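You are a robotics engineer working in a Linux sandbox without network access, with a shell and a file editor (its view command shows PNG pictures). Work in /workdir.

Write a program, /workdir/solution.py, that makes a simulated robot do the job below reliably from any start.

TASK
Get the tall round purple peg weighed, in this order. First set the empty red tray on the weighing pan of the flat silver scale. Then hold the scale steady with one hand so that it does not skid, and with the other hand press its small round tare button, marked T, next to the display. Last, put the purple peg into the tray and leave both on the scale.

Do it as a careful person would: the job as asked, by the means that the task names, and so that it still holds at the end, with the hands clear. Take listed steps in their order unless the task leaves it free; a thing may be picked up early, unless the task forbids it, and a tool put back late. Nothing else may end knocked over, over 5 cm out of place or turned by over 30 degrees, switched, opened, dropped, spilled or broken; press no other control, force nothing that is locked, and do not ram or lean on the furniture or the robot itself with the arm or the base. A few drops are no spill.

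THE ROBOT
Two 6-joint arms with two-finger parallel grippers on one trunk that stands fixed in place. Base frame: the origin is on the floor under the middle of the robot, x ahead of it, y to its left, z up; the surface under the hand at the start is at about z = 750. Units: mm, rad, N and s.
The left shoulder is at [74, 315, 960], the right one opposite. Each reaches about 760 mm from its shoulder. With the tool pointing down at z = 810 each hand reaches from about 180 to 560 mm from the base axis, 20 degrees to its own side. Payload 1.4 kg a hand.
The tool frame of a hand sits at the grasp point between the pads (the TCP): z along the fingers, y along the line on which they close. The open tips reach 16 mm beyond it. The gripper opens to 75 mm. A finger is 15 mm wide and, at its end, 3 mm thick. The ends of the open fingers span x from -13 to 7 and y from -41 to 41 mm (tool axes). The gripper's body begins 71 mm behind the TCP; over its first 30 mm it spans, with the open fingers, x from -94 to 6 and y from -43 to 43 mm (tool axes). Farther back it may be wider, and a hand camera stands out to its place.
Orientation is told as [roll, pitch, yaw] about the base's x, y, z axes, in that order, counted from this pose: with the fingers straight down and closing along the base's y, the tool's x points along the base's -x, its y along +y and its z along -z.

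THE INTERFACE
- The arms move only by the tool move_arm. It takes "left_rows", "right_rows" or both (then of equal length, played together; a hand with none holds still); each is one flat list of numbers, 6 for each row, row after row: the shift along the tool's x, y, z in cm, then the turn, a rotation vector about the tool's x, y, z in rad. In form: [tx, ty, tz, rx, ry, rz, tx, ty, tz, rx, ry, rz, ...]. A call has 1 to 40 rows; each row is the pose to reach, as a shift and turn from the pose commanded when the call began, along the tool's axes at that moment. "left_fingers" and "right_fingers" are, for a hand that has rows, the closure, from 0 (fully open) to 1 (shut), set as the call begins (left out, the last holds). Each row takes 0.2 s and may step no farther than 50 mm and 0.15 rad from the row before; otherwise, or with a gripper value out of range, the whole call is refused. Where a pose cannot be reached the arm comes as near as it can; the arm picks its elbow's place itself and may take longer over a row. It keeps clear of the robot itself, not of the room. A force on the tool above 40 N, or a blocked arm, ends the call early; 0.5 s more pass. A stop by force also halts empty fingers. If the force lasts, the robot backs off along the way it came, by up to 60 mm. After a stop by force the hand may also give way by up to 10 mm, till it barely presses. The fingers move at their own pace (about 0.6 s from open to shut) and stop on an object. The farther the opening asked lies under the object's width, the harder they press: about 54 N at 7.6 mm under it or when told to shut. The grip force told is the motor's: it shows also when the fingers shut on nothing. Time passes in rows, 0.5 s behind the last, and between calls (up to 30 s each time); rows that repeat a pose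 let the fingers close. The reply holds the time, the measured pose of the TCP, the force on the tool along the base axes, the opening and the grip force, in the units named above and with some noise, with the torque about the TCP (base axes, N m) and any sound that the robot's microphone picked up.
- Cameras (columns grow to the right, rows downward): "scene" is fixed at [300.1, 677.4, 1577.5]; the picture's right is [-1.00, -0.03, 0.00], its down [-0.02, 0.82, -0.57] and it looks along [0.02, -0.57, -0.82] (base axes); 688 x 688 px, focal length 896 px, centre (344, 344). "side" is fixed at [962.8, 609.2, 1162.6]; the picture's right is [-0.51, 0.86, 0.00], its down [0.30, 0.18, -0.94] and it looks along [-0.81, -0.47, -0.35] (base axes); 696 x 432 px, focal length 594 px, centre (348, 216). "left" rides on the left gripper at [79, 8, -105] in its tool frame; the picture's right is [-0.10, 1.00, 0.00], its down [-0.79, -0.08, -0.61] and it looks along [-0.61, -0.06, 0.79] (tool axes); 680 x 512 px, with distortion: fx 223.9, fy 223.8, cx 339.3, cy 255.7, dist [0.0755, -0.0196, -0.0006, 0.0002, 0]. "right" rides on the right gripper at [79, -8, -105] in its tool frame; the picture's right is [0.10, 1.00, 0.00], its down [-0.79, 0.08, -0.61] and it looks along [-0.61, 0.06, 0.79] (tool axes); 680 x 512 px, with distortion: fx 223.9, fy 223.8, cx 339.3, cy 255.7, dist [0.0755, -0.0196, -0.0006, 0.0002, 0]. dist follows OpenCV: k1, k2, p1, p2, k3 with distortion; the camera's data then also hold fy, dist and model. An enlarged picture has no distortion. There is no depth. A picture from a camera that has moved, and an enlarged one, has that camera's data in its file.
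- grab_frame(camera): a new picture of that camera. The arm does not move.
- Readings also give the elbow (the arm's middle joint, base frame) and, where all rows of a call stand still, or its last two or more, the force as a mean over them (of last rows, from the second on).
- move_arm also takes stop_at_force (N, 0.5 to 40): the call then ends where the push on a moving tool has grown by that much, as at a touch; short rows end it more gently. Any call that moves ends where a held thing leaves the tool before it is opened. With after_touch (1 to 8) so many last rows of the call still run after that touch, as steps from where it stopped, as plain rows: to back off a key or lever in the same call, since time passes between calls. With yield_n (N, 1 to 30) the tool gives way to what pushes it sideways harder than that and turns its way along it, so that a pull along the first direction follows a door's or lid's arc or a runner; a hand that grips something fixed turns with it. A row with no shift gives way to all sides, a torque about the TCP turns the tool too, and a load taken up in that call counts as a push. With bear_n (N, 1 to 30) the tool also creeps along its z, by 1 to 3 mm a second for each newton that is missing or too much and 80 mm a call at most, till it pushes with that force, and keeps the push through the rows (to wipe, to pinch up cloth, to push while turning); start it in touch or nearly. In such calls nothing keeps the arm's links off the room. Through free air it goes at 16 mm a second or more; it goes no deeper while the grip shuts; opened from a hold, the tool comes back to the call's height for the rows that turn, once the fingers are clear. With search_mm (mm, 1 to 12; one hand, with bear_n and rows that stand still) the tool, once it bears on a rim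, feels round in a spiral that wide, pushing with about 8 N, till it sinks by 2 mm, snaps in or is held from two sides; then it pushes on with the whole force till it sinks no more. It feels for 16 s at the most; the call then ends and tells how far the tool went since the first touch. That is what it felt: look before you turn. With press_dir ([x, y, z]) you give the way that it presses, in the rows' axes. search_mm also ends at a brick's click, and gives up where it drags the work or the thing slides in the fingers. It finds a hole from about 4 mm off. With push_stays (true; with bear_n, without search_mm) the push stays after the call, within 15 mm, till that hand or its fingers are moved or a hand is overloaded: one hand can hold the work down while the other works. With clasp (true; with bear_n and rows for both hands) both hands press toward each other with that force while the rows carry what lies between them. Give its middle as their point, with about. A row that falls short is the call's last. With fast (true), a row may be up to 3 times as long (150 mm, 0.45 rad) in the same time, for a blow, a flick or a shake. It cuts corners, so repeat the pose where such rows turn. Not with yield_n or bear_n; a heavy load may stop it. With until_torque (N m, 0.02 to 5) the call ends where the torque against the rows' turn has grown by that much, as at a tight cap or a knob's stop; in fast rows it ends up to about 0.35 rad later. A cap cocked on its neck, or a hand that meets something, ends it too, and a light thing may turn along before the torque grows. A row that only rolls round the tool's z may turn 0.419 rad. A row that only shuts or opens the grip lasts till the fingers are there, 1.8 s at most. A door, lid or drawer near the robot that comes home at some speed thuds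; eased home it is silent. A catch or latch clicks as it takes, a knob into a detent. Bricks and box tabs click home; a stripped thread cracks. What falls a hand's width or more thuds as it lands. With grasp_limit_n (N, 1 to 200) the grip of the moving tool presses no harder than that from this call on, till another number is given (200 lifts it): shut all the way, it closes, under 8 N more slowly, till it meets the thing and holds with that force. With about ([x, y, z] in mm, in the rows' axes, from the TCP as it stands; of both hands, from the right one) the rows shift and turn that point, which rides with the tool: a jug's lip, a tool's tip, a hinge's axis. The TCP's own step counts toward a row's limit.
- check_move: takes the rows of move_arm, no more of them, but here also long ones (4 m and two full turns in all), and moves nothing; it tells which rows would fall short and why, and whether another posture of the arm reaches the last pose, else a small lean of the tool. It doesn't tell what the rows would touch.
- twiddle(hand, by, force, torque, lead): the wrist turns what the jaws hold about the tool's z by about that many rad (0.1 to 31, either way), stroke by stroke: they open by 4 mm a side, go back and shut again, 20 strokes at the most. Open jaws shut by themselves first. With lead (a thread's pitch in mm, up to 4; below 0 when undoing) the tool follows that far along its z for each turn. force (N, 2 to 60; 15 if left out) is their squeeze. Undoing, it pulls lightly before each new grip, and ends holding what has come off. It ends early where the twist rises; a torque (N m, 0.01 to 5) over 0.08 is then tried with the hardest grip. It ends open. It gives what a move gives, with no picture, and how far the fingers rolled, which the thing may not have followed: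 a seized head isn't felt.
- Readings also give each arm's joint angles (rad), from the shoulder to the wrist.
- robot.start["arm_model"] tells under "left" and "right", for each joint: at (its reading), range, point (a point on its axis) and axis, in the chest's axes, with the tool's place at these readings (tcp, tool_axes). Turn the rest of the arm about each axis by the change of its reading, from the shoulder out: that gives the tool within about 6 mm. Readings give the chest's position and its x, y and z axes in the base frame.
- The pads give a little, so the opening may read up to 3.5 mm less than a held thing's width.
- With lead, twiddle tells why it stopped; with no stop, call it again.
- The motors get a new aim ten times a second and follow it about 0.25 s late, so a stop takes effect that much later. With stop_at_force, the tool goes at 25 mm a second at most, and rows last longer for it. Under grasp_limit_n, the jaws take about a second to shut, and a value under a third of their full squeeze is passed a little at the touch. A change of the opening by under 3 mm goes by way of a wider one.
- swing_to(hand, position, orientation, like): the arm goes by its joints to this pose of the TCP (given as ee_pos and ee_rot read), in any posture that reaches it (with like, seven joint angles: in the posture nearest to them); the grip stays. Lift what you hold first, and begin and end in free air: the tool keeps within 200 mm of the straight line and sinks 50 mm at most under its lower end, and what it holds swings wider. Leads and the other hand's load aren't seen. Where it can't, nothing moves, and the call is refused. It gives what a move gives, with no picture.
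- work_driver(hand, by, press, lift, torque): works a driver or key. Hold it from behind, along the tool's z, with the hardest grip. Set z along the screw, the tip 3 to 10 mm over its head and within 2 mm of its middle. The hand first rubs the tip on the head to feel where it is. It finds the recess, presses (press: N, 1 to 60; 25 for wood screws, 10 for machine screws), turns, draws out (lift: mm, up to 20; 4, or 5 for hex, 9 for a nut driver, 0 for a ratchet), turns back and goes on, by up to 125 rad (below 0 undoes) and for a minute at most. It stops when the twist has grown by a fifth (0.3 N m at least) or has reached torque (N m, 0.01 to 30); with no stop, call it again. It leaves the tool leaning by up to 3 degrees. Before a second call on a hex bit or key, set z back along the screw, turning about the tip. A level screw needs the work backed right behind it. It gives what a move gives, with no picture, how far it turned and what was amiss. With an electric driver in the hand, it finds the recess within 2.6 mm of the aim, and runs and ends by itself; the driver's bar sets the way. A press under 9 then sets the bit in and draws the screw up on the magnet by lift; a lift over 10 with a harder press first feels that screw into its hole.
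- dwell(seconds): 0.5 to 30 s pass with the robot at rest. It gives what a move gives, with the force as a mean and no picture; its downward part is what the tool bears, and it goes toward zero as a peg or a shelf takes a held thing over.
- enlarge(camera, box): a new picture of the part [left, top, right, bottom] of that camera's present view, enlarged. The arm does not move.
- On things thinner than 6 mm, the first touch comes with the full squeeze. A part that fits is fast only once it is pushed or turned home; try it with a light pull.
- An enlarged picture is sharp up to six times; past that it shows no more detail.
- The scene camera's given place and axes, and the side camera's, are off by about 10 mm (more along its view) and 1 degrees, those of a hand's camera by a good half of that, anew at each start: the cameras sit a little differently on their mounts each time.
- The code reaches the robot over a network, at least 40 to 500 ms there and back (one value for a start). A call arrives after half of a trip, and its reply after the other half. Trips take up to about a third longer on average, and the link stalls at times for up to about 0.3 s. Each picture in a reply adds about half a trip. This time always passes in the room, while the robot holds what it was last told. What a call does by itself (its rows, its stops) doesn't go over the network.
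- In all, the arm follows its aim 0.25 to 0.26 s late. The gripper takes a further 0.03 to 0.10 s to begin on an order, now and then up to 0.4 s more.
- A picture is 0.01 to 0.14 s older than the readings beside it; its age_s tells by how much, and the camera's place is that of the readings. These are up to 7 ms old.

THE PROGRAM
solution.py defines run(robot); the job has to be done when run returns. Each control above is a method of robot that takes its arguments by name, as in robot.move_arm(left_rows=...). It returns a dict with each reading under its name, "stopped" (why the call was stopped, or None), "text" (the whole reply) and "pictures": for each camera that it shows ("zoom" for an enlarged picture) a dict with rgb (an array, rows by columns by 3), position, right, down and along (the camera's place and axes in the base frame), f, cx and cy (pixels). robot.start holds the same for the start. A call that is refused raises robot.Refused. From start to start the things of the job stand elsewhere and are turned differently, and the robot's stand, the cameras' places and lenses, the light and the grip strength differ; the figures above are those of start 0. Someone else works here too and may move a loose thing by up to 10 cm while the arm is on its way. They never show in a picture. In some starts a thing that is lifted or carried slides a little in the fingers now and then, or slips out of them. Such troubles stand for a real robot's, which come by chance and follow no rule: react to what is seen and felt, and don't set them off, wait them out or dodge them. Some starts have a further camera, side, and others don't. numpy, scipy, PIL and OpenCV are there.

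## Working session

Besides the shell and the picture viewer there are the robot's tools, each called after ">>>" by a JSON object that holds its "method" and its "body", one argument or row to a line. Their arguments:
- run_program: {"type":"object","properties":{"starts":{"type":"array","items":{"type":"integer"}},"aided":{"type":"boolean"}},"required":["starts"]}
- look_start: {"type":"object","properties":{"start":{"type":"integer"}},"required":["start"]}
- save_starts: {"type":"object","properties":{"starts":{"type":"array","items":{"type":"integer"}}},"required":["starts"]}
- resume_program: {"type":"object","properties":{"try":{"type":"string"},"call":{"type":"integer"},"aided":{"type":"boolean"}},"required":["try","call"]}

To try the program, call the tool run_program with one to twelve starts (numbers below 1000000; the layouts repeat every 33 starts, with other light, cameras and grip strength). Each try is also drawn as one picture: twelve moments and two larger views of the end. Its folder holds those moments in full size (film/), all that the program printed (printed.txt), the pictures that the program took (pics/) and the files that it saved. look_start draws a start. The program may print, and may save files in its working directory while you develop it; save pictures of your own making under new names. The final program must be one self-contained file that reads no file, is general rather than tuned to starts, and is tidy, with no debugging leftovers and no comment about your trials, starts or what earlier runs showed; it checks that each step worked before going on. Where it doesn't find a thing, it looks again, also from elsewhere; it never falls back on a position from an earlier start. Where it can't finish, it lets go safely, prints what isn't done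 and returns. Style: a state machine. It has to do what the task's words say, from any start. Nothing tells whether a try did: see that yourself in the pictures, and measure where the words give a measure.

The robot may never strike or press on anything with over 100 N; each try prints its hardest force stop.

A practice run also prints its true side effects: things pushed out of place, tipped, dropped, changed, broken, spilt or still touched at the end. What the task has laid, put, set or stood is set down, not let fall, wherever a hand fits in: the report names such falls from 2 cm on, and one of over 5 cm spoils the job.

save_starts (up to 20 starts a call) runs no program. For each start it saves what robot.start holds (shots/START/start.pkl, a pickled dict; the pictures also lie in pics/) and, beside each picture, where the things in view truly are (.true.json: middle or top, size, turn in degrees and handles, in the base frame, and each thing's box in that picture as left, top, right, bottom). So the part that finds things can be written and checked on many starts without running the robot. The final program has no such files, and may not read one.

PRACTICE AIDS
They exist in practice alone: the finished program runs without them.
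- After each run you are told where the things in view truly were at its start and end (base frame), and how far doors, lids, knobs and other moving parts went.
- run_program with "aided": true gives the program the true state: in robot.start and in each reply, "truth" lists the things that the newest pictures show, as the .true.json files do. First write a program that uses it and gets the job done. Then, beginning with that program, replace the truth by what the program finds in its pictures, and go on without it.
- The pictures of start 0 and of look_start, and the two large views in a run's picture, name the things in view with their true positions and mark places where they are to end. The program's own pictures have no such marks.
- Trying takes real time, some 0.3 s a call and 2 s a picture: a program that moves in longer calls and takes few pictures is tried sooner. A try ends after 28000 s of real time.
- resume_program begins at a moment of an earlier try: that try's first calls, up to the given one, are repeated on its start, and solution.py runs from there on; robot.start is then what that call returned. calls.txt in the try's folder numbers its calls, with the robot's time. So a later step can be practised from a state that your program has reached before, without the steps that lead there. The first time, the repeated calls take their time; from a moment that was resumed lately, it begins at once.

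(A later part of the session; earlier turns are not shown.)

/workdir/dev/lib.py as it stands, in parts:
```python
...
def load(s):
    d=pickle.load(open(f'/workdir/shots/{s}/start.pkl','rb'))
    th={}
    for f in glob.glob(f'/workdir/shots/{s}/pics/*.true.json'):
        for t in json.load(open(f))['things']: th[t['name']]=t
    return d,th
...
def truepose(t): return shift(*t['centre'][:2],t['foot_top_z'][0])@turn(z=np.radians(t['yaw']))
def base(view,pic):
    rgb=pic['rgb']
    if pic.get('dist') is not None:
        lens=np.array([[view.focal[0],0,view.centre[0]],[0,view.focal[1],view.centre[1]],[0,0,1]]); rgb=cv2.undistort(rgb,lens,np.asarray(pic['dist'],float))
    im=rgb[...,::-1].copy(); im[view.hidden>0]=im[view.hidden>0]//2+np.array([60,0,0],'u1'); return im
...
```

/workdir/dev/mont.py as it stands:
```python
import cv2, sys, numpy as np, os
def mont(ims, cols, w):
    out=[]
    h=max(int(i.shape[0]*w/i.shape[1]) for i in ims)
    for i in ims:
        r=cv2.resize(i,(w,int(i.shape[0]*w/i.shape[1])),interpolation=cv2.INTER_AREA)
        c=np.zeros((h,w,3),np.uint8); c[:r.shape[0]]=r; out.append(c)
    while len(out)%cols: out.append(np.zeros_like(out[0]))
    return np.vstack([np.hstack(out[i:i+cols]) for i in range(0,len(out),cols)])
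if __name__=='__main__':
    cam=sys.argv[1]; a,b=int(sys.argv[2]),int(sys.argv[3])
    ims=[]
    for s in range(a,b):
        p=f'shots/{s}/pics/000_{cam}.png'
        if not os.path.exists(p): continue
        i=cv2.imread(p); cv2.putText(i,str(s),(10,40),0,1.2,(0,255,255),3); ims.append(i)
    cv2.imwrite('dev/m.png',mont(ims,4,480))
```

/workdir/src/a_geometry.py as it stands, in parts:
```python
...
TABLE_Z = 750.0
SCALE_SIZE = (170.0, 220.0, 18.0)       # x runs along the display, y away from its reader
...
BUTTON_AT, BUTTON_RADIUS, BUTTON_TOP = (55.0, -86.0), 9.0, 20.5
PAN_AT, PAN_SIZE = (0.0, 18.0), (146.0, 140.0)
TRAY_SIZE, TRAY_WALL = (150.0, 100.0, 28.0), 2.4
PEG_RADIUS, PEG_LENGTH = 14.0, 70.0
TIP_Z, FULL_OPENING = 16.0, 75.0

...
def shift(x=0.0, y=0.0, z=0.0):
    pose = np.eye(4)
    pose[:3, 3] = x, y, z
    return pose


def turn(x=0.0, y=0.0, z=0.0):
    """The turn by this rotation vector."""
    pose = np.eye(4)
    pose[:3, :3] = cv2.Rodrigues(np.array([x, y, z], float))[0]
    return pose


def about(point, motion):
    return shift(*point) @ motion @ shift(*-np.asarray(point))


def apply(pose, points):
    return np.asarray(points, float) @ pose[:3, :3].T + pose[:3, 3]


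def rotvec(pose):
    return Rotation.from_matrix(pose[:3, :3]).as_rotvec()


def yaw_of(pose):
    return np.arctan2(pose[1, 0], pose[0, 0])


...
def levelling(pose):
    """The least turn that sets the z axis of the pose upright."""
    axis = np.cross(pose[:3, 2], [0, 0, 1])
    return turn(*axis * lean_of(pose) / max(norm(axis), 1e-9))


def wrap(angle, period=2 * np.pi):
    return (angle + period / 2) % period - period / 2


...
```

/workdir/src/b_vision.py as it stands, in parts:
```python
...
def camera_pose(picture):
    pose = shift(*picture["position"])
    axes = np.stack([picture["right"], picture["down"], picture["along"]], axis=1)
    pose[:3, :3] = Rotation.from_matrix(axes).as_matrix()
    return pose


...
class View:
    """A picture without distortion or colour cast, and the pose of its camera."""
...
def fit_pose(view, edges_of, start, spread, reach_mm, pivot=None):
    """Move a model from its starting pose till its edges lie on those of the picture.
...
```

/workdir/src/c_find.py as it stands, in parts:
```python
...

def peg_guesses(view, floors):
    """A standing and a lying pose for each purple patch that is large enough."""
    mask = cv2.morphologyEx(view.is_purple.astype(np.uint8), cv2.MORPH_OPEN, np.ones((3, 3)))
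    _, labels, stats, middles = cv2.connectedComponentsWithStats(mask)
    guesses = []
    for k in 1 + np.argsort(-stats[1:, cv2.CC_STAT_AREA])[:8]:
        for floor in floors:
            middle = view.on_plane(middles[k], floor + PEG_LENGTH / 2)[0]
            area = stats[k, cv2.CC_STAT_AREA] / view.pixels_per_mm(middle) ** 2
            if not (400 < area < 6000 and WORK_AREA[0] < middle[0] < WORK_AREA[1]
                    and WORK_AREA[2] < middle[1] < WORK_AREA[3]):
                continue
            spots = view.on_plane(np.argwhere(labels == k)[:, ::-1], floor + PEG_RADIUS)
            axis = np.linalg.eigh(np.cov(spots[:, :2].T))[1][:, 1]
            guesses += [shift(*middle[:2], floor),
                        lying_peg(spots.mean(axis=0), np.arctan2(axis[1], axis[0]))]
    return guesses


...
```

```bash
cd /workdir/src; cat > d_hand.py <<'EOF'

# ---------------------------------------------------------------------------- arms and hands

TRAVEL_Z = 885.0                        # at this height the fingers pass over all three things
JOINT_MARGIN = 0.06


class Setback(Exception):
    """A step did not work out."""


class Moved(Setback):
    """A thing is not where it was, and its new place is known."""


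class Link:
    """The calls to the robot, and its newest readings."""

    def __init__(self, robot):
        self.robot, self.readings = robot, dict(robot.start)

    def call(self, name, **arguments):
        try:
            reply = getattr(self.robot, name)(**arguments)
        except self.robot.Refused as refusal:
            raise Setback(f"{name} was refused: {refusal}") from refusal
        self.readings.update(reply)
        return reply


class Arm:
    """The poses that an arm can take: its base turns, three joints pitch, two turn the hand."""

    def __init__(self, model, chest):
        points, roll_axis = apply(chest, model["point"]), np.array(model["axis"][6])
        tool = chest @ shift(*model["tcp"])
        tool[:3, :3] = np.transpose(model["tool_axes"])
        wrist = points[6] + roll_axis * ((points[5] - points[6]) @ roll_axis)
        self.base, self.wrist = points[0], apply(inv(tool), wrist)
        self.shoulder = complex(norm((points[1] - self.base)[:2]), points[1][2])
        self.lengths = norm(np.diff([points[1], points[3], points[4], wrist], axis=0), axis=1)
        joints = [0, 1, 3, 4, 5, 6]
        zero = np.array(model["at"])[joints] - self.angles(tool)
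        self.low, self.high = np.transpose(model["range"])[:, joints] - zero
        self.low[2] = max(self.low[2], 0.3)             # keeps the elbow off the full stretch

    def heading(self, tool):
        x, y, _ = apply(tool, self.wrist) - self.base
        return np.arctan2(y, x)

    def angles(self, tool):
        heading = self.heading(tool)
        local = turn(z=-heading) @ shift(-self.base[0], -self.base[1]) @ tool
        upper, fore, last = self.lengths
        wrist, down = apply(local, self.wrist), complex(local[0, 2], local[2, 2])
        span = complex(wrist[0], wrist[2]) - last * down / abs(down) - self.shoulder
        bend = np.arccos(np.clip((abs(span) ** 2 - upper ** 2 - fore ** 2) / (2 * upper * fore), -1, 1))
        rise = np.angle(span) + np.angle(upper + fore * np.exp(1j * bend))
        return np.array([heading, -rise, bend, rise - bend - np.angle(down),
                         -np.arcsin(np.clip(local[1, 2], -1, 1)), np.arctan2(local[1, 0], local[1, 1])])

    def margin(self, tool):
        """How far the tightest joint is from its limit; below zero out of reach."""
        angles = self.angles(tool)
        return min((angles - self.low).min(), (self.high - angles).min())


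def yaw_and_lean(tool):
    upright = tool @ TOOL_DOWN
    yaw = yaw_of(levelling(upright) @ upright)
    return yaw, rotvec(turn(z=-yaw) @ upright)


def tool_at(place, yaw=0.0, roll=0.0, pitch=0.0):
    """A pose with the fingers down; a positive pitch points them away from the hand's camera."""
    return shift(*place) @ turn(z=yaw) @ turn(x=roll) @ turn(y=-pitch) @ TOOL_DOWN


class Hand:
    """A hand with its camera.  Its poses are the readings, corrected by what it has seen."""

    def __init__(self, link, side):
        self.link, self.side, self.outward = link, side, 1 if side == "left" else -1
        start = link.robot.start
        self.arm = Arm(start["arm_model"][side], shift(*start["chest position"]))
        self.told_mount = self.mount = inv(self.reading) @ camera_pose(start["pictures"][side])
        self.calibrated = False
        self.tilt, self.rise = np.eye(4), 0.0
        self.holds, self.load = None, None              # a Kind, and its pose in the tool frame

    def read(self, name):
        return self.link.readings[f"{self.side}_{name}"]

    @property
    def opening(self):
        return self.read("grip_width")

    @property
    def reading(self):
        pose = shift(*self.read("ee_pos"))
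        pose[:3, :3] = Rotation.from_euler("xyz", self.read("ee_rot")).as_matrix()
        return pose @ TOOL_DOWN

    @property
    def tool(self):
        return self.error(self.reading) @ self.reading

    def error(self, pose):
        """What turns a reading near this pose into the true pose."""
        heading = turn(z=self.arm.heading(pose))
        return shift(z=self.rise) @ about(pose[:3, 3], heading @ self.tilt @ heading.T)

    def learn(self, seen, floor):
        """Correct the readings by a thing seen that truly lies level on that floor."""
        tool = self.tool
        heading, level = turn(z=self.arm.heading(tool)), levelling(seen)
        seen = about(tool[:3, 3], level) @ seen
        self.tilt = heading.T @ level @ heading @ self.tilt
        self.rise += floor - seen[2, 3]
        return shift(z=floor - seen[2, 3]) @ seen

    def margin(self, pose):
        return self.arm.margin(inv(self.error(pose)) @ pose)

    def within_reach(self, pose):
        """The nearest pose in reach: an empty hand leans outward, a laden one draws in."""
        heading = self.arm.heading(pose)
        outward = np.array([np.cos(heading), np.sin(heading), 0])
        for k in range(20):
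            if self.holds:
                nearer = shift(*-4 * k * outward) @ pose
            else:
                nearer = about(pose[:3, 3], turn(*0.04 * k * np.cross(outward, [0, 0, 1]))) @ pose
            if self.margin(nearer) >= JOINT_MARGIN - 0.02:
                return nearer
        return pose

    def waypoints(self, goal):
        """A path on which the load's middle, or else the TCP, goes straight."""
        pivot = self.load[:3, 3] if self.holds else np.zeros(3)
        ends = []
        for pose in (self.tool, goal):
            heading, (yaw, lean) = self.arm.heading(pose), yaw_and_lean(pose)
            ends.append(np.r_[apply(pose, pivot), heading + wrap(yaw - heading), lean])
        poses = [shift(*p[:3]) @ turn(z=p[3]) @ turn(*p[4:]) @ TOOL_DOWN @ shift(*-pivot)
                 for p in np.linspace(*ends, 13)[1:-1]]
        far = norm(goal[:2, 3] - self.tool[:2, 3]) > 40 or abs(ends[1][3] - ends[0][3]) > 0.5
        poses = [self.within_reach(pose) if far else pose for pose in poses] + [goal]
        return [poses] if abs(ends[1][3] - ends[0][3]) < 2.2 else [poses[:6], poses[6:]]

    def send(self, rows, **options):
        return self.link.call("move_arm", **{f"{self.side}_rows": np.ravel(rows).tolist()}, **options)

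    def follow(self, poses, stride, **options):
        """Go through these poses, easing in and out, by at most `stride` mm a row."""
        steps = [inv(self.reading) @ inv(self.error(pose)) @ pose for pose in poses]
        steps = np.array([np.zeros(6)] + [np.r_[step[:3, 3] / 10, rotvec(step)] for step in steps])
        change = np.diff(steps, axis=0)
        effort = np.r_[0, np.cumsum(np.maximum(norm(change[:, :3], axis=1) * 10 / stride,
                                               norm(change[:, 3:], axis=1) / 0.13) + 1e-6)]
        time = np.r_[np.linspace(0, 1, min(int(1.5 * effort[-1]) + 2, 40))[1:], 1]
        marks = effort[-1] * time ** 2 * (3 - 2 * time)
        reply = self.send(np.stack([np.interp(marks, effort, c) for c in steps.T], axis=1), **options)
        if reply["stopped"]:
            raise Setback(f"the {self.side} hand was stopped: {reply['stopped']}")

    def move_to(self, goal, tolerance=5.0, guard=None):
        """Go to a pose, making up for the sag and the friction of the joints."""
        options = {} if guard is None else {"stop_at_force": guard}
        for _ in range(3):
            for poses in self.waypoints(goal):
                self.follow(poses, 30 if self.holds else 42, **options)
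            miss = inv(goal) @ self.tool
            if norm(miss[:3, 3]) < tolerance and norm(rotvec(miss)) < 0.05:
                return
        if norm(miss[:3, 3]) > tolerance + 10:
            raise Setback(f"the {self.side} hand fell {norm(miss[:3, 3]):.0f} mm short")

    def climb(self, height=TRAVEL_Z):
        """Rise to that height, if the hand is lower."""
        tool = self.tool
        if tool[2, 3] < height - 15:
            self.move_to(self.within_reach(shift(z=height - tool[2, 3]) @ tool), 12)

    def travel(self, goal):
        """Take the empty hand over everything to a pose."""
        miss = inv(goal) @ self.tool
        if norm(goal[:2, 3] - self.tool[:2, 3]) > 40 or norm(rotvec(miss)) > 0.3:
            self.climb()
            if goal[2, 3] < TRAVEL_Z - 20:
                self.move_to(self.within_reach(shift(z=TRAVEL_Z - goal[2, 3]) @ goal), 20)
        self.move_to(self.within_reach(goal), 15)

    def withdraw(self, distance):
        self.move_to(self.within_reach(self.tool @ shift(z=-distance)), 15)

    def set_opening(self, opening):
        """Move the fingers; at 0 they shut on what lies between them."""
        for _ in range(2):
            before = self.opening
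            self.send(np.zeros((3, 6)), **{f"{self.side}_fingers": 1 - opening / FULL_OPENING})
            if abs(self.opening - opening) < 3 or abs(self.opening - before) < 1:
                return

    def bear_down(self, force, rows, **options):
        down = self.tool[:3, :3].T @ [0, 0, -1]
        return self.send(np.zeros((rows, 6)), bear_n=force, press_dir=down.tolist(), **options)

    def calibrate(self):
        """Find how the camera truly sits on the hand, from the outline of the open fingers."""
        picture = self.link.call("enlarge", camera=self.side, box=[220, 170, 460, 350])["pictures"]["zoom"]
        mount = self.told_mount @ inv(self.link.camera_of(self.side)) @ camera_pose(picture)
        fit = fit_pose(View(picture, mount), open_finger_edges, np.eye(4), (6, 6, 6, 0.01, 0.01),
                       14, mount[:3, 3])
        if min(fit.support) >= 0.8:
            self.mount, self.calibrated = inv(fit.pose) @ self.told_mount, True
EOF
cd ../dev; cat > t13.py <<'EOF'
from lib import *
L=pickle.load(open('/workdir/runs/004_start0/log.pkl','rb'))
d,th=load(0)
for h in('left','right'):
    A=Arm(d['arm_model'][h],shift(*d['chest position']))
    m=d['arm_model'][h]; J=[0,1,3,4,5,6]
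    zero=np.transpose(m['range'])[1,J]-A.high
    E=[A.angles(reading(e[4],h))+zero-np.array(e[4][h+'_joint angles'])[J] for e in L]
    print(h,A.lengths,A.wrist,np.abs(E).max(0).round(3)*1000, A.low,A.high)
print(A.margin(tool_at((428,68,860))),A.margin(tool_at((428,68,860),pitch=.3)))
for i in (15,16,17): 
    p=L[i][3]; print(L[i][1:3],camera_pose(p),p['f'],p['cx'],p['cy'],p['rgb'].shape,[k for k in p])
EOF
python3 t13.py
```

```text
left [264.02 252.17  73.96] [ -44.03    0.08 -166.31] [3052.    2.    2.    2.  600. 1911.] [-0.94 -3.11  0.3  -1.3  -1.55 -0.43] [4.66 0.49 2.81 1.78 1.52 3.69]
right [263.99 252.17  73.94] [ -44.05   -0.04 -166.31] [2. 5. 8. 5. 1. 2.] [-2.58 -3.11  0.3  -1.3  -1.54 -2.06] [3.02 0.49 2.81 1.78 1.54 2.06]
-0.3 0.1872700409076632
('left', None) [[  0.28   0.79   0.55 271.8 ]
 [  0.92  -0.05  -0.4  202.6 ]
 [ -0.29   0.61  -0.73 880.9 ]
 [  0.     0.     0.     1.  ]] 223.9 339.3 255.7 (512, 680, 3) ['position', 'right', 'down', 'along', 'f', 'cx', 'cy', 'fy', 'dist', 'model', 'age_s', 'rgb']
('right', None) [[  0.08   0.75   0.65 226.4 ]
 [  0.95  -0.25   0.17 -10.2 ]
 [  0.29   0.61  -0.74 928.2 ]
 [  0.     0.     0.     1.  ]] 223.9 339.3 255.7 (512, 680, 3) ['position', 'right', 'down', 'along', 'f', 'cx', 'cy', 'fy', 'dist', 'model', 'age_s', 'rgb']
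('right', [240, 100, 540, 325]) [[  0.08   0.75   0.65 226.5 ]
 [  0.95  -0.25   0.17 -10.2 ]
 [  0.29   0.61  -0.74 928.1 ]
 [  0.     0.     0.     1.  ]] 524.2 229.9 352.5 (513, 680, 3) ['position', 'right', 'down', 'along', 'f', 'cx', 'cy', 'age_s', 'rgb']
```

```bash
cd /workdir/src; python3 - <<'EOF'
p='d_hand.py'; s=open(p).read()
s=s.replace('''        joints = [0, 1, 3, 4, 5, 6]
        zero = np.array(model["at"])[joints] - self.angles(tool)
        self.low, self.high = np.transpose(model["range"])[:, joints] - zero
''','''        mirror = np.sign(model["axis"][0][2])
        play = (np.transpose(model["range"]) - model["at"])[:, [0, 1, 3, 4, 5, 6]]
        self.low, self.high = np.sort(self.angles(tool) + play * [mirror, 1, 1, 1, mirror, mirror], axis=0)
''')
s=s[:s.index('    def calibrate(self):')]+'''    def calibrate(self):
        """Find how the camera truly sits on the hand, from the outline of the open fingers."""
        view = View(self.link.picture(self.side, FINGER_BOX), self.told_mount)
        fit = fit_pose(view, open_finger_edges, np.eye(4), (6, 6, 6, 0.01, 0.01), 14,
                       self.told_mount[:3, 3])
        if min(fit.support) >= 0.8:
            self.mount, self.calibrated = inv(fit.pose) @ self.told_mount, True
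'''
s=s.replace('''JOINT_MARGIN = 0.06
''','''JOINT_MARGIN = 0.06
FINGER_BOX = (220, 170, 460, 350)       # the part of a hand's picture that shows its fingertips
''')
s=s.replace('''        self.readings.update(reply)
        return reply
''','''        self.readings.update(reply)
        return reply

    def picture(self, camera, box=None):
        if box is None:
            return self.call("grab_frame", camera=camera)["pictures"][camera]
        return self.call("enlarge", camera=camera, box=[int(b) for b in box])["pictures"]["zoom"]
''')
open(p,'w').write(s)
EOF
cat > e_plan.py <<'EOF'

# ---------------------------------------------------------------------------- planning

GRIP_HEIGHT = {"tray": 23.0, "standing": 50.0, "lying": 19.0}       # of the TCP over the floor
TRAY_OPENING, PEG_OPENING = 46.0, 64.0
CARRY_LIFT = 28.0                       # of a tray over the pan
PEG_LIFT = TRAY_SIZE[2] + 14            # of the peg over the tray's floor
HOLD_AT = (-60.0, -86.0)                # bare housing beside the display, opposite the button
HOVER = 7.0

Box = namedtuple("Box", "pose size")
FIXTURES = [Box(shift(500, 0, TABLE_Z - 50), (1200, 2000, 50)),     # the table
            Box(shift(35, 0, TABLE_Z), (200, 1000, 105)),           # the robot's stand
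            Box(shift(60, 300, 850), (90, 90, 150)), Box(shift(60, -300, 850), (90, 90, 150))]
UNREACHABLE = 100.0


def hand_balls(tool, opening):
    """The fingers (without their tips), body and camera of a hand as balls: x, y, z, radius."""
    fingers = [(x, side * (opening / 2 + y), z, radius) for side in (1, -1) for x, y, z, radius in
               ((0, 2, -4, 7), (-18, 2, -4, 4), (-3, 5, -25, 11), (-30, 4, -20, 7),
                (-8, 13, -48, 15), (-45, 10, -45, 13))]
    body = [(x, y, z, 20) for x in (-74, -44, -14) for y in (-32, 0, 32) for z in (-78, -105)]
    balls = np.array(fingers + body + [(-44, 0, -160, 52), (35, 0, -118, 15), (92, 0, -118, 27)])
    return np.c_[apply(tool, balls[:, :3]), balls[:, 3]]


def clearance(balls, boxes):
    gaps = []
    for box in boxes:
        local = np.abs(apply(inv(box.pose), balls[:, :3]) - [0, 0, box.size[2] / 2])
        gaps.append(norm(np.maximum(local - np.divide(box.size, 2), 0), axis=1) - balls[:, 3])
    return np.min(gaps)


def strain(hand, tool, opening, boxes):
    """How awkward a pose is: zero with room to spare for the joints and around the hand."""
    margin = hand.margin(tool)
    if margin < JOINT_MARGIN:
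        return UNREACHABLE
    gap = clearance(hand_balls(tool, opening), FIXTURES + boxes)
    return UNREACHABLE if gap < 1 else 3 * max(0.3 - margin, 0) + max(15 - gap, 0) / 7


def cheapest(options, what):
    """The best of these (cost, choice) pairs."""
    cost, choice = min(options, key=lambda option: option[0], default=(UNREACHABLE, None))
    if cost >= UNREACHABLE:
        raise Setback(f"there is no way to {what}")
    return choice


def tray_spots(hand, load, scale, boxes):
    """(cost, pose in the scale's frame) for the ways to set the held tray on the pan."""
    for half, skew, (x, y) in product((0, np.pi), (0, -0.12, 0.12), ((0, 0), (-7, -4), (7, -4))):
        spot = shift(PAN_AT[0] + x, PAN_AT[1] + y, SCALE_SIZE[2]) @ turn(z=half + skew)
        tool = scale @ spot @ inv(load)
        hides_display = (inv(scale) @ tool)[1, 3] > PAN_AT[1] + 30
        cost = 8 * abs(skew) + abs(x) / 7 + 0.6 * hides_display
        if hand.margin(shift(z=CARRY_LIFT) @ tool) >= JOINT_MARGIN:
            yield cost + strain(hand, tool, TRAY_OPENING / 2, boxes), spot


def tray_grips(hand, tray, boxes):
    """(cost, tool pose in the tray's frame) for the ways to take the tray by a wall."""
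    for wall, way, pitch in product(range(4), (0, np.pi), (-0.3, -0.15, 0, 0.15, 0.3, 0.45, 0.6)):
        depth = TRAY_SIZE[1 - wall % 2] / 2 - TRAY_WALL / 2
        grip = (turn(z=wall * np.pi / 2) @ shift(0, -depth, GRIP_HEIGHT["tray"]) @ turn(x=TRAY_DRAFT)
                @ tool_at((0, 0, 0), way, 0, pitch))
        tool = tray @ grip
        if hand.margin(shift(z=SCALE_SIZE[2] + CARRY_LIFT) @ tool) >= JOINT_MARGIN:
            yield (1.2 * (wall % 2) + 2 * (pitch - 0.1) ** 2
                   + strain(hand, tool, TRAY_OPENING, boxes)), grip


def is_standing(peg):
    return abs(peg[2, 2]) > 0.7


def peg_middle(peg):
    return apply(peg, [0, 0, PEG_LENGTH / 2])


def peg_grips(hand, peg, boxes):
    """(cost, tool pose in the peg's frame) for the ways to take the peg across its axis."""
    if is_standing(peg):
        place, yaws = peg[:3, 3] + [0, 0, GRIP_HEIGHT["standing"]], np.arange(24) * np.pi / 12
    else:
        place = peg_middle(peg) + [0, 0, GRIP_HEIGHT["lying"] - PEG_RADIUS]
        yaws = np.arctan2(peg[1, 2], peg[0, 2]) + np.array([0, np.pi])
    for yaw, pitch in product(yaws, (-0.2, 0, 0.2, 0.4, 0.6)):
        tool = tool_at(place, yaw, 0, pitch)
        if hand.margin(shift(z=SCALE_SIZE[2] + PEG_LIFT) @ tool) >= JOINT_MARGIN:
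            twist = abs(wrap(yaw - hand.arm.heading(tool)))
            yield (0.2 * twist + 2 * (pitch - 0.1) ** 2 + strain(hand, tool, PEG_OPENING, boxes),
                   inv(peg) @ tool)


def peg_spots(hand, held, tray, boxes):
    """(cost, pose in the tray's frame) for the ways to set down the peg, whose pose in the
    world with the hand at it is `held`: a pair of the two."""
    tool, peg = held
    rest = resting_peg(peg, 0.0)
    rest = shift(*-peg_middle(rest)[:2]) @ rest
    for x, yaw in product((0, -25, 25), np.arange(-8, 8) * np.pi / 8):
        goal = shift(*apply(tray, [x, 0, TRAY_WALL])) @ turn(z=yaw) @ rest
        there = goal @ inv(peg) @ tool
        if hand.margin(shift(z=PEG_LIFT) @ there) >= JOINT_MARGIN:
            yield (abs(x) / 25 + 0.2 * abs(yaw) + strain(hand, there, PEG_OPENING, boxes),
                   inv(tray) @ goal)


def fingertip_poses(hand, scale, point, boxes):
    """(cost, tool pose in the scale's frame) for the ways to put the shut fingers on a point."""
    for twist, roll, pitch in product((0, -0.35, 0.35, -0.7, 0.7, -1.1, 1.1),
                                      (0, 0.15, 0.3, 0.45, 0.6), (-0.15, 0, 0.2, 0.4, 0.6)):
        aim = tool_at(point, np.pi / 2 + twist, -hand.outward * roll, pitch) @ shift(z=-TIP_Z)
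        if hand.margin(shift(z=HOVER) @ scale @ aim @ shift(z=-30)) >= JOINT_MARGIN:
            yield (0.6 * abs(twist) + 4 * (roll - 0.2) ** 2 + 3 * pitch ** 2
                   + strain(hand, scale @ aim, 0, boxes)), aim


def two_hand_poses(holder, presser, scale, boxes):
    """(cost, (hold, press)) for pairs of poses at which the two hands keep apart."""
    lists = []
    for hand, point in ((holder, (*HOLD_AT, SCALE_SIZE[2])), (presser, (*BUTTON_AT, BUTTON_TOP))):
        best = sorted(fingertip_poses(hand, scale, point, boxes), key=lambda option: option[0])[:30]
        lists.append([(cost, aim, hand_balls(aim, 0)) for cost, aim in best])
    for (cost, hold, first), (other_cost, press, second) in product(*lists):
        gap = (norm(first[:, None, :3] - second[:, :3], axis=2) - first[:, 3:] - second[:, 3]).min()
        if gap > 25:
            yield cost + other_cost + max(60 - gap, 0) / 20, (hold, press)
EOF
python3 - <<'EOF'
p='a_geometry.py'; s=open(p).read()
s=s.replace('''TRAY_SIZE, TRAY_WALL = (150.0, 100.0, 28.0), 2.4
''','''TRAY_SIZE, TRAY_WALL = (150.0, 100.0, 28.0), 2.4
TRAY_DRAFT = 0.05                       # how far its walls lean outward
''')
open(p,'w').write(s)
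p='c_find.py'; s=open(p).read()
s=s.replace('''def peg_guesses(''','''def resting_peg(peg, floor):
    """The nearest pose in which the peg stands or lies on that floor."""
    x, y, _ = peg_middle(peg)
    if is_standing(peg):
        return shift(x, y, floor) @ levelling(peg) @ shift(*-peg[:3, 3]) @ peg
    axis = peg[:3, 2]
    dip = np.cross(axis, [axis[0], axis[1], 0]) / max(norm(axis[:2]), 1e-9)
    flat = turn(*dip / max(norm(dip), 1e-9) * np.arcsin(abs(axis[2])))
    return shift(x, y, floor + PEG_RADIUS) @ flat @ shift(*-peg_middle(peg)) @ peg


def peg_guesses(''')
open(p,'w').write(s)
EOF
cd ../dev; cat > t14.py <<'EOF'
from lib import *
import time
class R: pass
rng=np.random.default_rng(0)
def desc(T,h): 
    y,l=yaw_and_lean(T); return f'{np.round(T[:3,3]).astype(int)} rel{np.degrees(wrap(y-h.arm.heading(T))):.0f} lean{l[:2]}'
for s in range(33):
    d,th=load(s); r=R(); r.start=d; L=Link(r); H={h:Hand(L,h) for h in('left','right')}
    sc,tr,pg=(truepose(th[n]) for n in('bench scale','sorting tray','thick peg'))
    B=lambda *a:[Box(p,z) for p,z in a]
    SB,PB=(sc,SCALE_SIZE),(pg,(28,28,70))
    t0=time.time()
    o=[]
    for h in H.values():
        for c,g in tray_grips(h,tr,B(SB,PB)):
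            if c<100:
                o+=[(c+c2,(h,g,sp)) for c2,sp in tray_spots(h,inv(g),sc,B(SB,PB))]
    try:
        h,g,sp=cheapest(o,'tray'); a=f'{min(c for c,_ in o):.1f} {h.side[0]} g{np.round(g[:2,3])} {desc(tr@g,h)} -> {desc(sc@sp@g,h)}'
    except Setback: a='NONE'; sp=shift(0,18,18)
    t1=time.time()
    TB=(sc@sp,TRAY_SIZE)
    o=list(two_hand_poses(H['left'],H['right'],sc,B(PB,TB)))
    try:
        ho,pr=cheapest(o,'x'); b=f'{min(c for c,_ in o):.1f} '+' '.join(f'{yaw_and_lean(x)[0]-np.pi/2:.1f}{yaw_and_lean(x)[1][:2]}' for x in(ho,pr))
    except Setback: b='NONE'
    t2=time.time()
    o=[]
    for h in H.values():
        for c,g in sorted(peg_grips(h,pg,B(SB,TB)),key=lambda o:o[0])[:40]:
            if c<100: o+=[(c+c2,(h,g,p2)) for c2,p2 in peg_spots(h,(pg@g,pg),sc@sp,B(SB,TB))]
    try:
        h,g,p2=cheapest(o,'x'); c=f'{min(c for c,_ in o):.1f} {h.side[0]} {desc(pg@g,h)} -> {desc(sc@sp@p2@g,h)}'
    except Setback: c='NONE'
    print(s,a,'|',b,'|',c,f'{t1-t0:.1f} {t2-t1:.1f} {time.time()-t2:.1f}')
EOF
python3 t14.py
```

```text
0 0.0 l g[  0. -49.] [430 343 773] rel-84 lean[ 0.05 -0.15] -> [380  77 791] rel-63 lean[ 0.05 -0.15] | 0.1 0.0[-0.3  0. ] 0.0[0.3 0. ] | 0.3 r [ 247 -231  800] rel45 lean[-0.  -0.4] -> [428  68 820] rel16 lean[-0.  -0.4] 0.2 0.1 0.3
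1 0.0 l g[ 0. 49.] [367 267 773] rel-8 lean[ 0.05 -0.15] -> [373 -25 791] rel-0 lean[ 0.05 -0.15] | 0.1 0.0[-0.3  0. ] 0.0[0.3 0. ] | 0.0 r [ 341 -227  800] rel0 lean[-0.  -0.2] -> [409   8 820] rel-26 lean[-0.  -0.2] 0.1 0.1 0.5
2 0.0 l g[ 0. 49.] [424 291 773] rel77 lean[ 0.05 -0.15] -> [461  45 791] rel-30 lean[ 0.05 -0.15] | 0.1 0.0[-0.3  0. ] 0.0[0.3 0. ] | 0.5 l [ 382 -182  800] rel-4 lean[-0.  -0.6] -> [505  67 820] rel-36 lean[-0.  -0.6] 0.1 0.1 0.3
3 0.0 l g[ 0. 49.] [439 321 773] rel6 lean[ 0.05 -0.15] -> [459   5 791] rel-8 lean[ 0.05 -0.15] | 0.2 0.0[-0.3  0. ] -0.0[ 0.3  -0.19] | 0.0 l [ 255 -125  800] rel5 lean[-0.  -0.2] -> [494  40 820] rel-28 lean[-0.  -0.2] 0.2 0.1 0.7
4 0.0 l g[  0. -49.] [508 367 773] rel-65 lean[ 0.05 -0.15] -> [363  60 791] rel-40 lean[ 0.05 -0.15] | 0.1 0.0[-0.3  0. ] 0.0[0.3 0. ] | 0.0 l [ 268 -145  800] rel5 lean[-0.  -0.2] -> [411  68 820] rel-26 lean[-0.  -0.2] 0.1 0.2 0.9
5 0.0 l g[  0. -49.] [342 239 773] rel11 lean[ 0.05 -0.15] -> [312  58 791] rel-53 lean[ 0.05 -0.15] | 0.1 0.0[-0.3  0. ] 0.0[0.3 0. ] | 0.0 r [ 253 -192  800] rel1 lean[0. 0.] -> [360  50 820] rel-18 lean[0. 0.] 0.2 0.2 0.8
6 0.0 l g[  0. -49.] [385 203 773] rel-11 lean[ 0.05 -0.15] -> [429  43 791] rel-55 lean[ 0.05 -0.15] | 0.1 0.0[-0.3  0. ] 0.0[0.3 0. ] | 0.2 r [ 441 -280  800] rel-3 lean[ 0.  -0.4] -> [478  41 820] rel-41 lean[ 0.  -0.4] 0.2 0.2 0.4
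7 0.0 l g[ 0. 49.] [391 117 773] rel23 lean[ 0.05 -0.15] -> [295 -16 791] rel-40 lean[ 0.05 -0.15] | 0.1 0.0[-0.3  0. ] 0.0[0.3 0. ] | 0.0 r [ 383 -179  800] rel-5 lean[0. 0.] -> [344 -21 820] rel-27 lean[0. 0.] 0.3 0.2 0.8
8 0.2 l g[ 0. 49.] [587 153 773] rel-29 lean[ 0.05 -0.45] -> [461 -44 791] rel-29 lean[ 0.05 -0.45] | 0.1 0.0[-0.3  0. ] 0.0[0.3 0. ] | 0.2 r [ 289 -117  800] rel7 lean[-0.  -0.4] -> [507 -25 820] rel14 lean[ 0.  -0.4] 0.1 0.2 0.6
9 0.0 l g[ 0. 49.] [459 315 773] rel37 lean[ 0.05 -0.15] -> [430  37 791] rel-39 lean[ 0.05 -0.15] | 0.1 0.0[-0.3  0. ] 0.0[0.3 0. ] | 0.0 l [358 -97 800] rel-7 lean[-0.  -0.2] -> [478  48 820] rel-28 lean[ 0.  -0.2] 0.1 0.2 0.7
10 0.2 l g[  0. -49.] [618 234 773] rel25 lean[ 0.05 -0.45] -> [430 -13 791] rel-11 lean[ 0.05 -0.45] | 0.1 0.0[-0.3  0. ] 0.0[0.3 0. ] | 0.2 r [ 422 -229  800] rel4 lean[-0.  -0.4] -> [468  17 820] rel-24 lean[ 0.  -0.4] 0.1 0.1 0.3
11 0.0 l g[  0. -49.] [487 217 773] rel-94 lean[ 0.05 -0.15] -> [439 -25 791] rel-57 lean[ 0.05 -0.15] | 0.1 0.0[-0.3  0. ] 0.0[0.3 0. ] | 0.0 r [ 269 -163  800] rel-3 lean[ 0.  -0.2] -> [487 -33 820] rel-2 lean[ 0.  -0.2] 0.1 0.2 0.6
12 0.0 l g[  0. -49.] [440 241 773] rel54 lean[ 0.05 -0.15] -> [331 -67 791] rel4 lean[ 0.05 -0.15] | 0.1 0.0[-0.3  0. ] 0.0[0.3 0. ] | 0.0 r [ 361 -235  800] rel2 lean[0. 0.] -> [369 -35 820] rel-23 lean[0. 0.] 0.1 0.1 0.5
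13 0.0 l g[  0. -49.] [560 348 773] rel-7 lean[ 0.05 -0.15] -> [315 129 791] rel-26 lean[ 0.05 -0.15] | 0.2 0.0[-0.3  0. ] 0.0[0.3 0. ] | 0.2 r [ 367 -127  800] rel1 lean[ 0.  -0.4] -> [358 151 820] rel-28 lean[ 0.  -0.4] 0.1 0.1 0.5
14 0.0 l g[  0. -49.] [445 296 773] rel38 lean[ 0.05 -0.15] -> [375  74 791] rel-69 lean[ 0.05 -0.15] | 0.1 0.0[-0.3  0. ] 0.0[0.3 0. ] | 0.1 r [ 276 -202  800] rel5 lean[ 0.  -0.2] -> [421  58 820] rel-15 lean[ 0.  -0.2] 0.2 0.2 0.5
15 0.0 l g[  0. -49.] [534 178 773] rel38 lean[ 0.05 -0.15] -> [387  22 791] rel-52 lean[ 0.05 -0.15] | 0.1 0.0[-0.3  0. ] 0.0[0.3 0. ] | 0.0 r [ 492 -236  800] rel6 lean[-0.  -0.2] -> [436  17 820] rel-25 lean[-0.  -0.2] 0.1 0.2 0.5
16 0.0 l g[ 0. 49.] [473 320 773] rel-61 lean[ 0.05 -0.15] -> [327 107 791] rel-57 lean[ 0.05 -0.15] | 0.1 0.0[-0.3  0. ] 0.0[0.3 0. ] | 0.2 r [ 360 -143  800] rel3 lean[-0.  -0.4] -> [376 102 820] rel-23 lean[ 0.  -0.4] 0.1 0.2 0.6
17 0.0 l g[  0. -49.] [368 392 773] rel-74 lean[ 0.05 -0.15] -> [358  78 791] rel-16 lean[ 0.05 -0.15] | 0.1 0.0[-0.3  0. ] 0.0[0.3 0. ] | 0.2 l [ 222 -198  800] rel-3 lean[-0.  -0.4] -> [398 106 820] rel-48 lean[-0.  -0.4] 0.2 0.2 0.5
18 0.0 l g[  0. -49.] [493 245 773] rel20 lean[ 0.05 -0.15] -> [324  21 791] rel-51 lean[ 0.05 -0.15] | 0.1 0.0[-0.3  0. ] 0.0[0.3 0. ] | 0.1 r [ 194 -165  800] rel-12 lean[0. 0.] -> [372  13 820] rel-14 lean[0. 0.] 0.2 0.2 0.8
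19 0.0 l g[  0. -49.] [399 319 773] rel-85 lean[ 0.05 -0.15] -> [339  80 791] rel-49 lean[ 0.05 -0.15] | 0.1 0.0[-0.3  0. ] 0.0[0.3 0. ] | 0.1 r [ 214 -211  800] rel28 lean[-0.  -0.2] -> [388  80 820] rel11 lean[-0.  -0.2] 0.2 0.2 0.6
20 0.0 l g[ 0. 49.] [437 221 773] rel50 lean[ 0.05 -0.15] -> [269   1 791] rel-54 lean[ 0.05 -0.15] | 0.1 0.0[-0.3  0. ] 0.0[0.3 0. ] | 0.0 r [ 308 -247  800] rel3 lean[0. 0.] -> [315 -18 820] rel-30 lean[0. 0.] 0.2 0.2 0.7
21 0.0 l g[ 0. 49.] [470 246 773] rel61 lean[ 0.05 -0.15] -> [282  26 791] rel-46 lean[ 0.05 -0.15] | 0.1 0.0[-0.3  0. ] 0.0[0.3 0. ] | 0.0 r [ 309 -198  800] rel-6 lean[0. 0.] -> [330  18 820] rel-32 lean[0. 0.] 0.2 0.2 0.7
22 0.0 l g[  0. -49.] [374 277 773] rel-97 lean[ 0.05 -0.15] -> [287  22 791] rel-48 lean[ 0.05 -0.15] | 0.1 0.0[-0.3  0. ] 0.0[0.3 0. ] | 0.0 r [ 378 -162  800] rel6 lean[0. 0.] -> [335  12 820] rel-17 lean[0. 0.] 0.2 0.2 0.7
23 0.0 l g[  0. -49.] [443 289 773] rel96 lean[ 0.05 -0.15] -> [408   4 791] rel-7 lean[ 0.05 -0.15] | 0.1 0.0[-0.3  0. ] 0.0[0.3 0. ] | 0.2 r [ 353 -240  800] rel4 lean[ 0.  -0.4] -> [444  37 820] rel-28 lean[ 0.  -0.4] 0.2 0.2 0.3
24 0.0 l g[  0. -49.] [523 272 773] rel14 lean[ 0.05 -0.15] -> [359  -5 791] rel-38 lean[ 0.05 -0.15] | 0.1 0.0[-0.3  0. ] 0.0[0.3 0. ] | 0.0 r [ 428 -138  800] rel6 lean[0. 0.] -> [408  -2 820] rel-10 lean[0. 0.] 0.1 0.2 0.6
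25 0.2 l g[  0. -49.] [590 189 773] rel-66 lean[ 0.05 -0.45] -> [393   4 791] rel-63 lean[ 0.05 -0.45] | 0.1 0.0[-0.3  0. ] 0.0[0.3 0. ] | 0.0 r [ 275 -152  800] rel-4 lean[ 0.  -0.2] -> [441  -5 820] rel-8 lean[ 0.  -0.2] 0.0 0.2 1.0
26 0.5 l g[  0. -49.] [536 220 773] rel52 lean[ 0.05 -0.6 ] -> [ 448 -104  791] rel-64 lean[ 0.05 -0.6 ] | 0.1 0.0[-0.3  0. ] 0.0[0.3 0. ] | 0.0 r [ 290 -326  800] rel6 lean[-0.  -0.2] -> [ 495 -115  820] rel-23 lean[-0.  -0.2] 0.1 0.2 0.5
27 0.0 l g[  0. -49.] [332 298 773] rel-67 lean[ 0.05 -0.15] -> [327   0 791] rel-39 lean[ 0.05 -0.15] | 0.1 0.0[-0.3  0. ] 0.0[0.3 0. ] | 0.0 r [ 305 -167  800] rel1 lean[0. 0.] -> [376   0 820] rel-12 lean[0. 0.] 0.2 0.2 0.8
28 0.0 l g[ 0. 49.] [502 197 773] rel-58 lean[ 0.05 -0.15] -> [262 -18 791] rel-30 lean[ 0.05 -0.15] | 0.2 0.0[-0.3  0. ] 0.0[0.3 0. ] | 0.0 r [ 304 -188  800] rel5 lean[0. 0.] -> [311 -18 820] rel-16 lean[0. 0.] 0.1 0.2 0.8
29 0.5 l g[ 0. 49.] [547 124 773] rel34 lean[ 0.05 -0.6 ] -> [522 -73 791] rel-40 lean[ 0.05 -0.6 ] | 0.1 0.0[-0.3  0. ] 0.0[0.3 0. ] | 1.7 r [ 258 -289  800] rel63 lean[-0.  -0.4] -> [576 -84 820] rel15 lean[-0.  -0.4] 0.1 0.1 0.3
30 0.0 l g[  0. -49.] [449 234 773] rel100 lean[ 0.05 -0.15] -> [406 -72 791] rel-59 lean[ 0.05 -0.15] | 0.1 0.0[-0.3  0. ] 0.0[0.3 0. ] | 0.0 r [ 345 -297  800] rel-1 lean[0. 0.] -> [452 -88 820] rel-26 lean[0. 0.] 0.2 0.2 0.6
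31 0.0 l g[ 0. 49.] [533 191 773] rel-70 lean[ 0.05 -0.15] -> [364 -91 791] rel-4 lean[ 0.05 -0.15] | 0.1 0.0[-0.3  0. ] 0.0[0.3 0. ] | 0.0 r [ 415 -282  800] rel-3 lean[0. 0.] -> [405 -64 820] rel-31 lean[0. 0.] 0.1 0.2 0.6
32 0.0 l g[  0. -49.] [336 355 773] rel-41 lean[ 0.05 -0.15] -> [351  43 791] rel-28 lean[ 0.05 -0.15] | 0.1 0.0[-0.3  0. ] 0.0[0.3 0. ] | 0.0 r [ 246 -220  800] rel6 lean[ 0.  -0.2] -> [397  59 820] rel-16 lean[-0.  -0.2] 0.2 0.2 0.6
```

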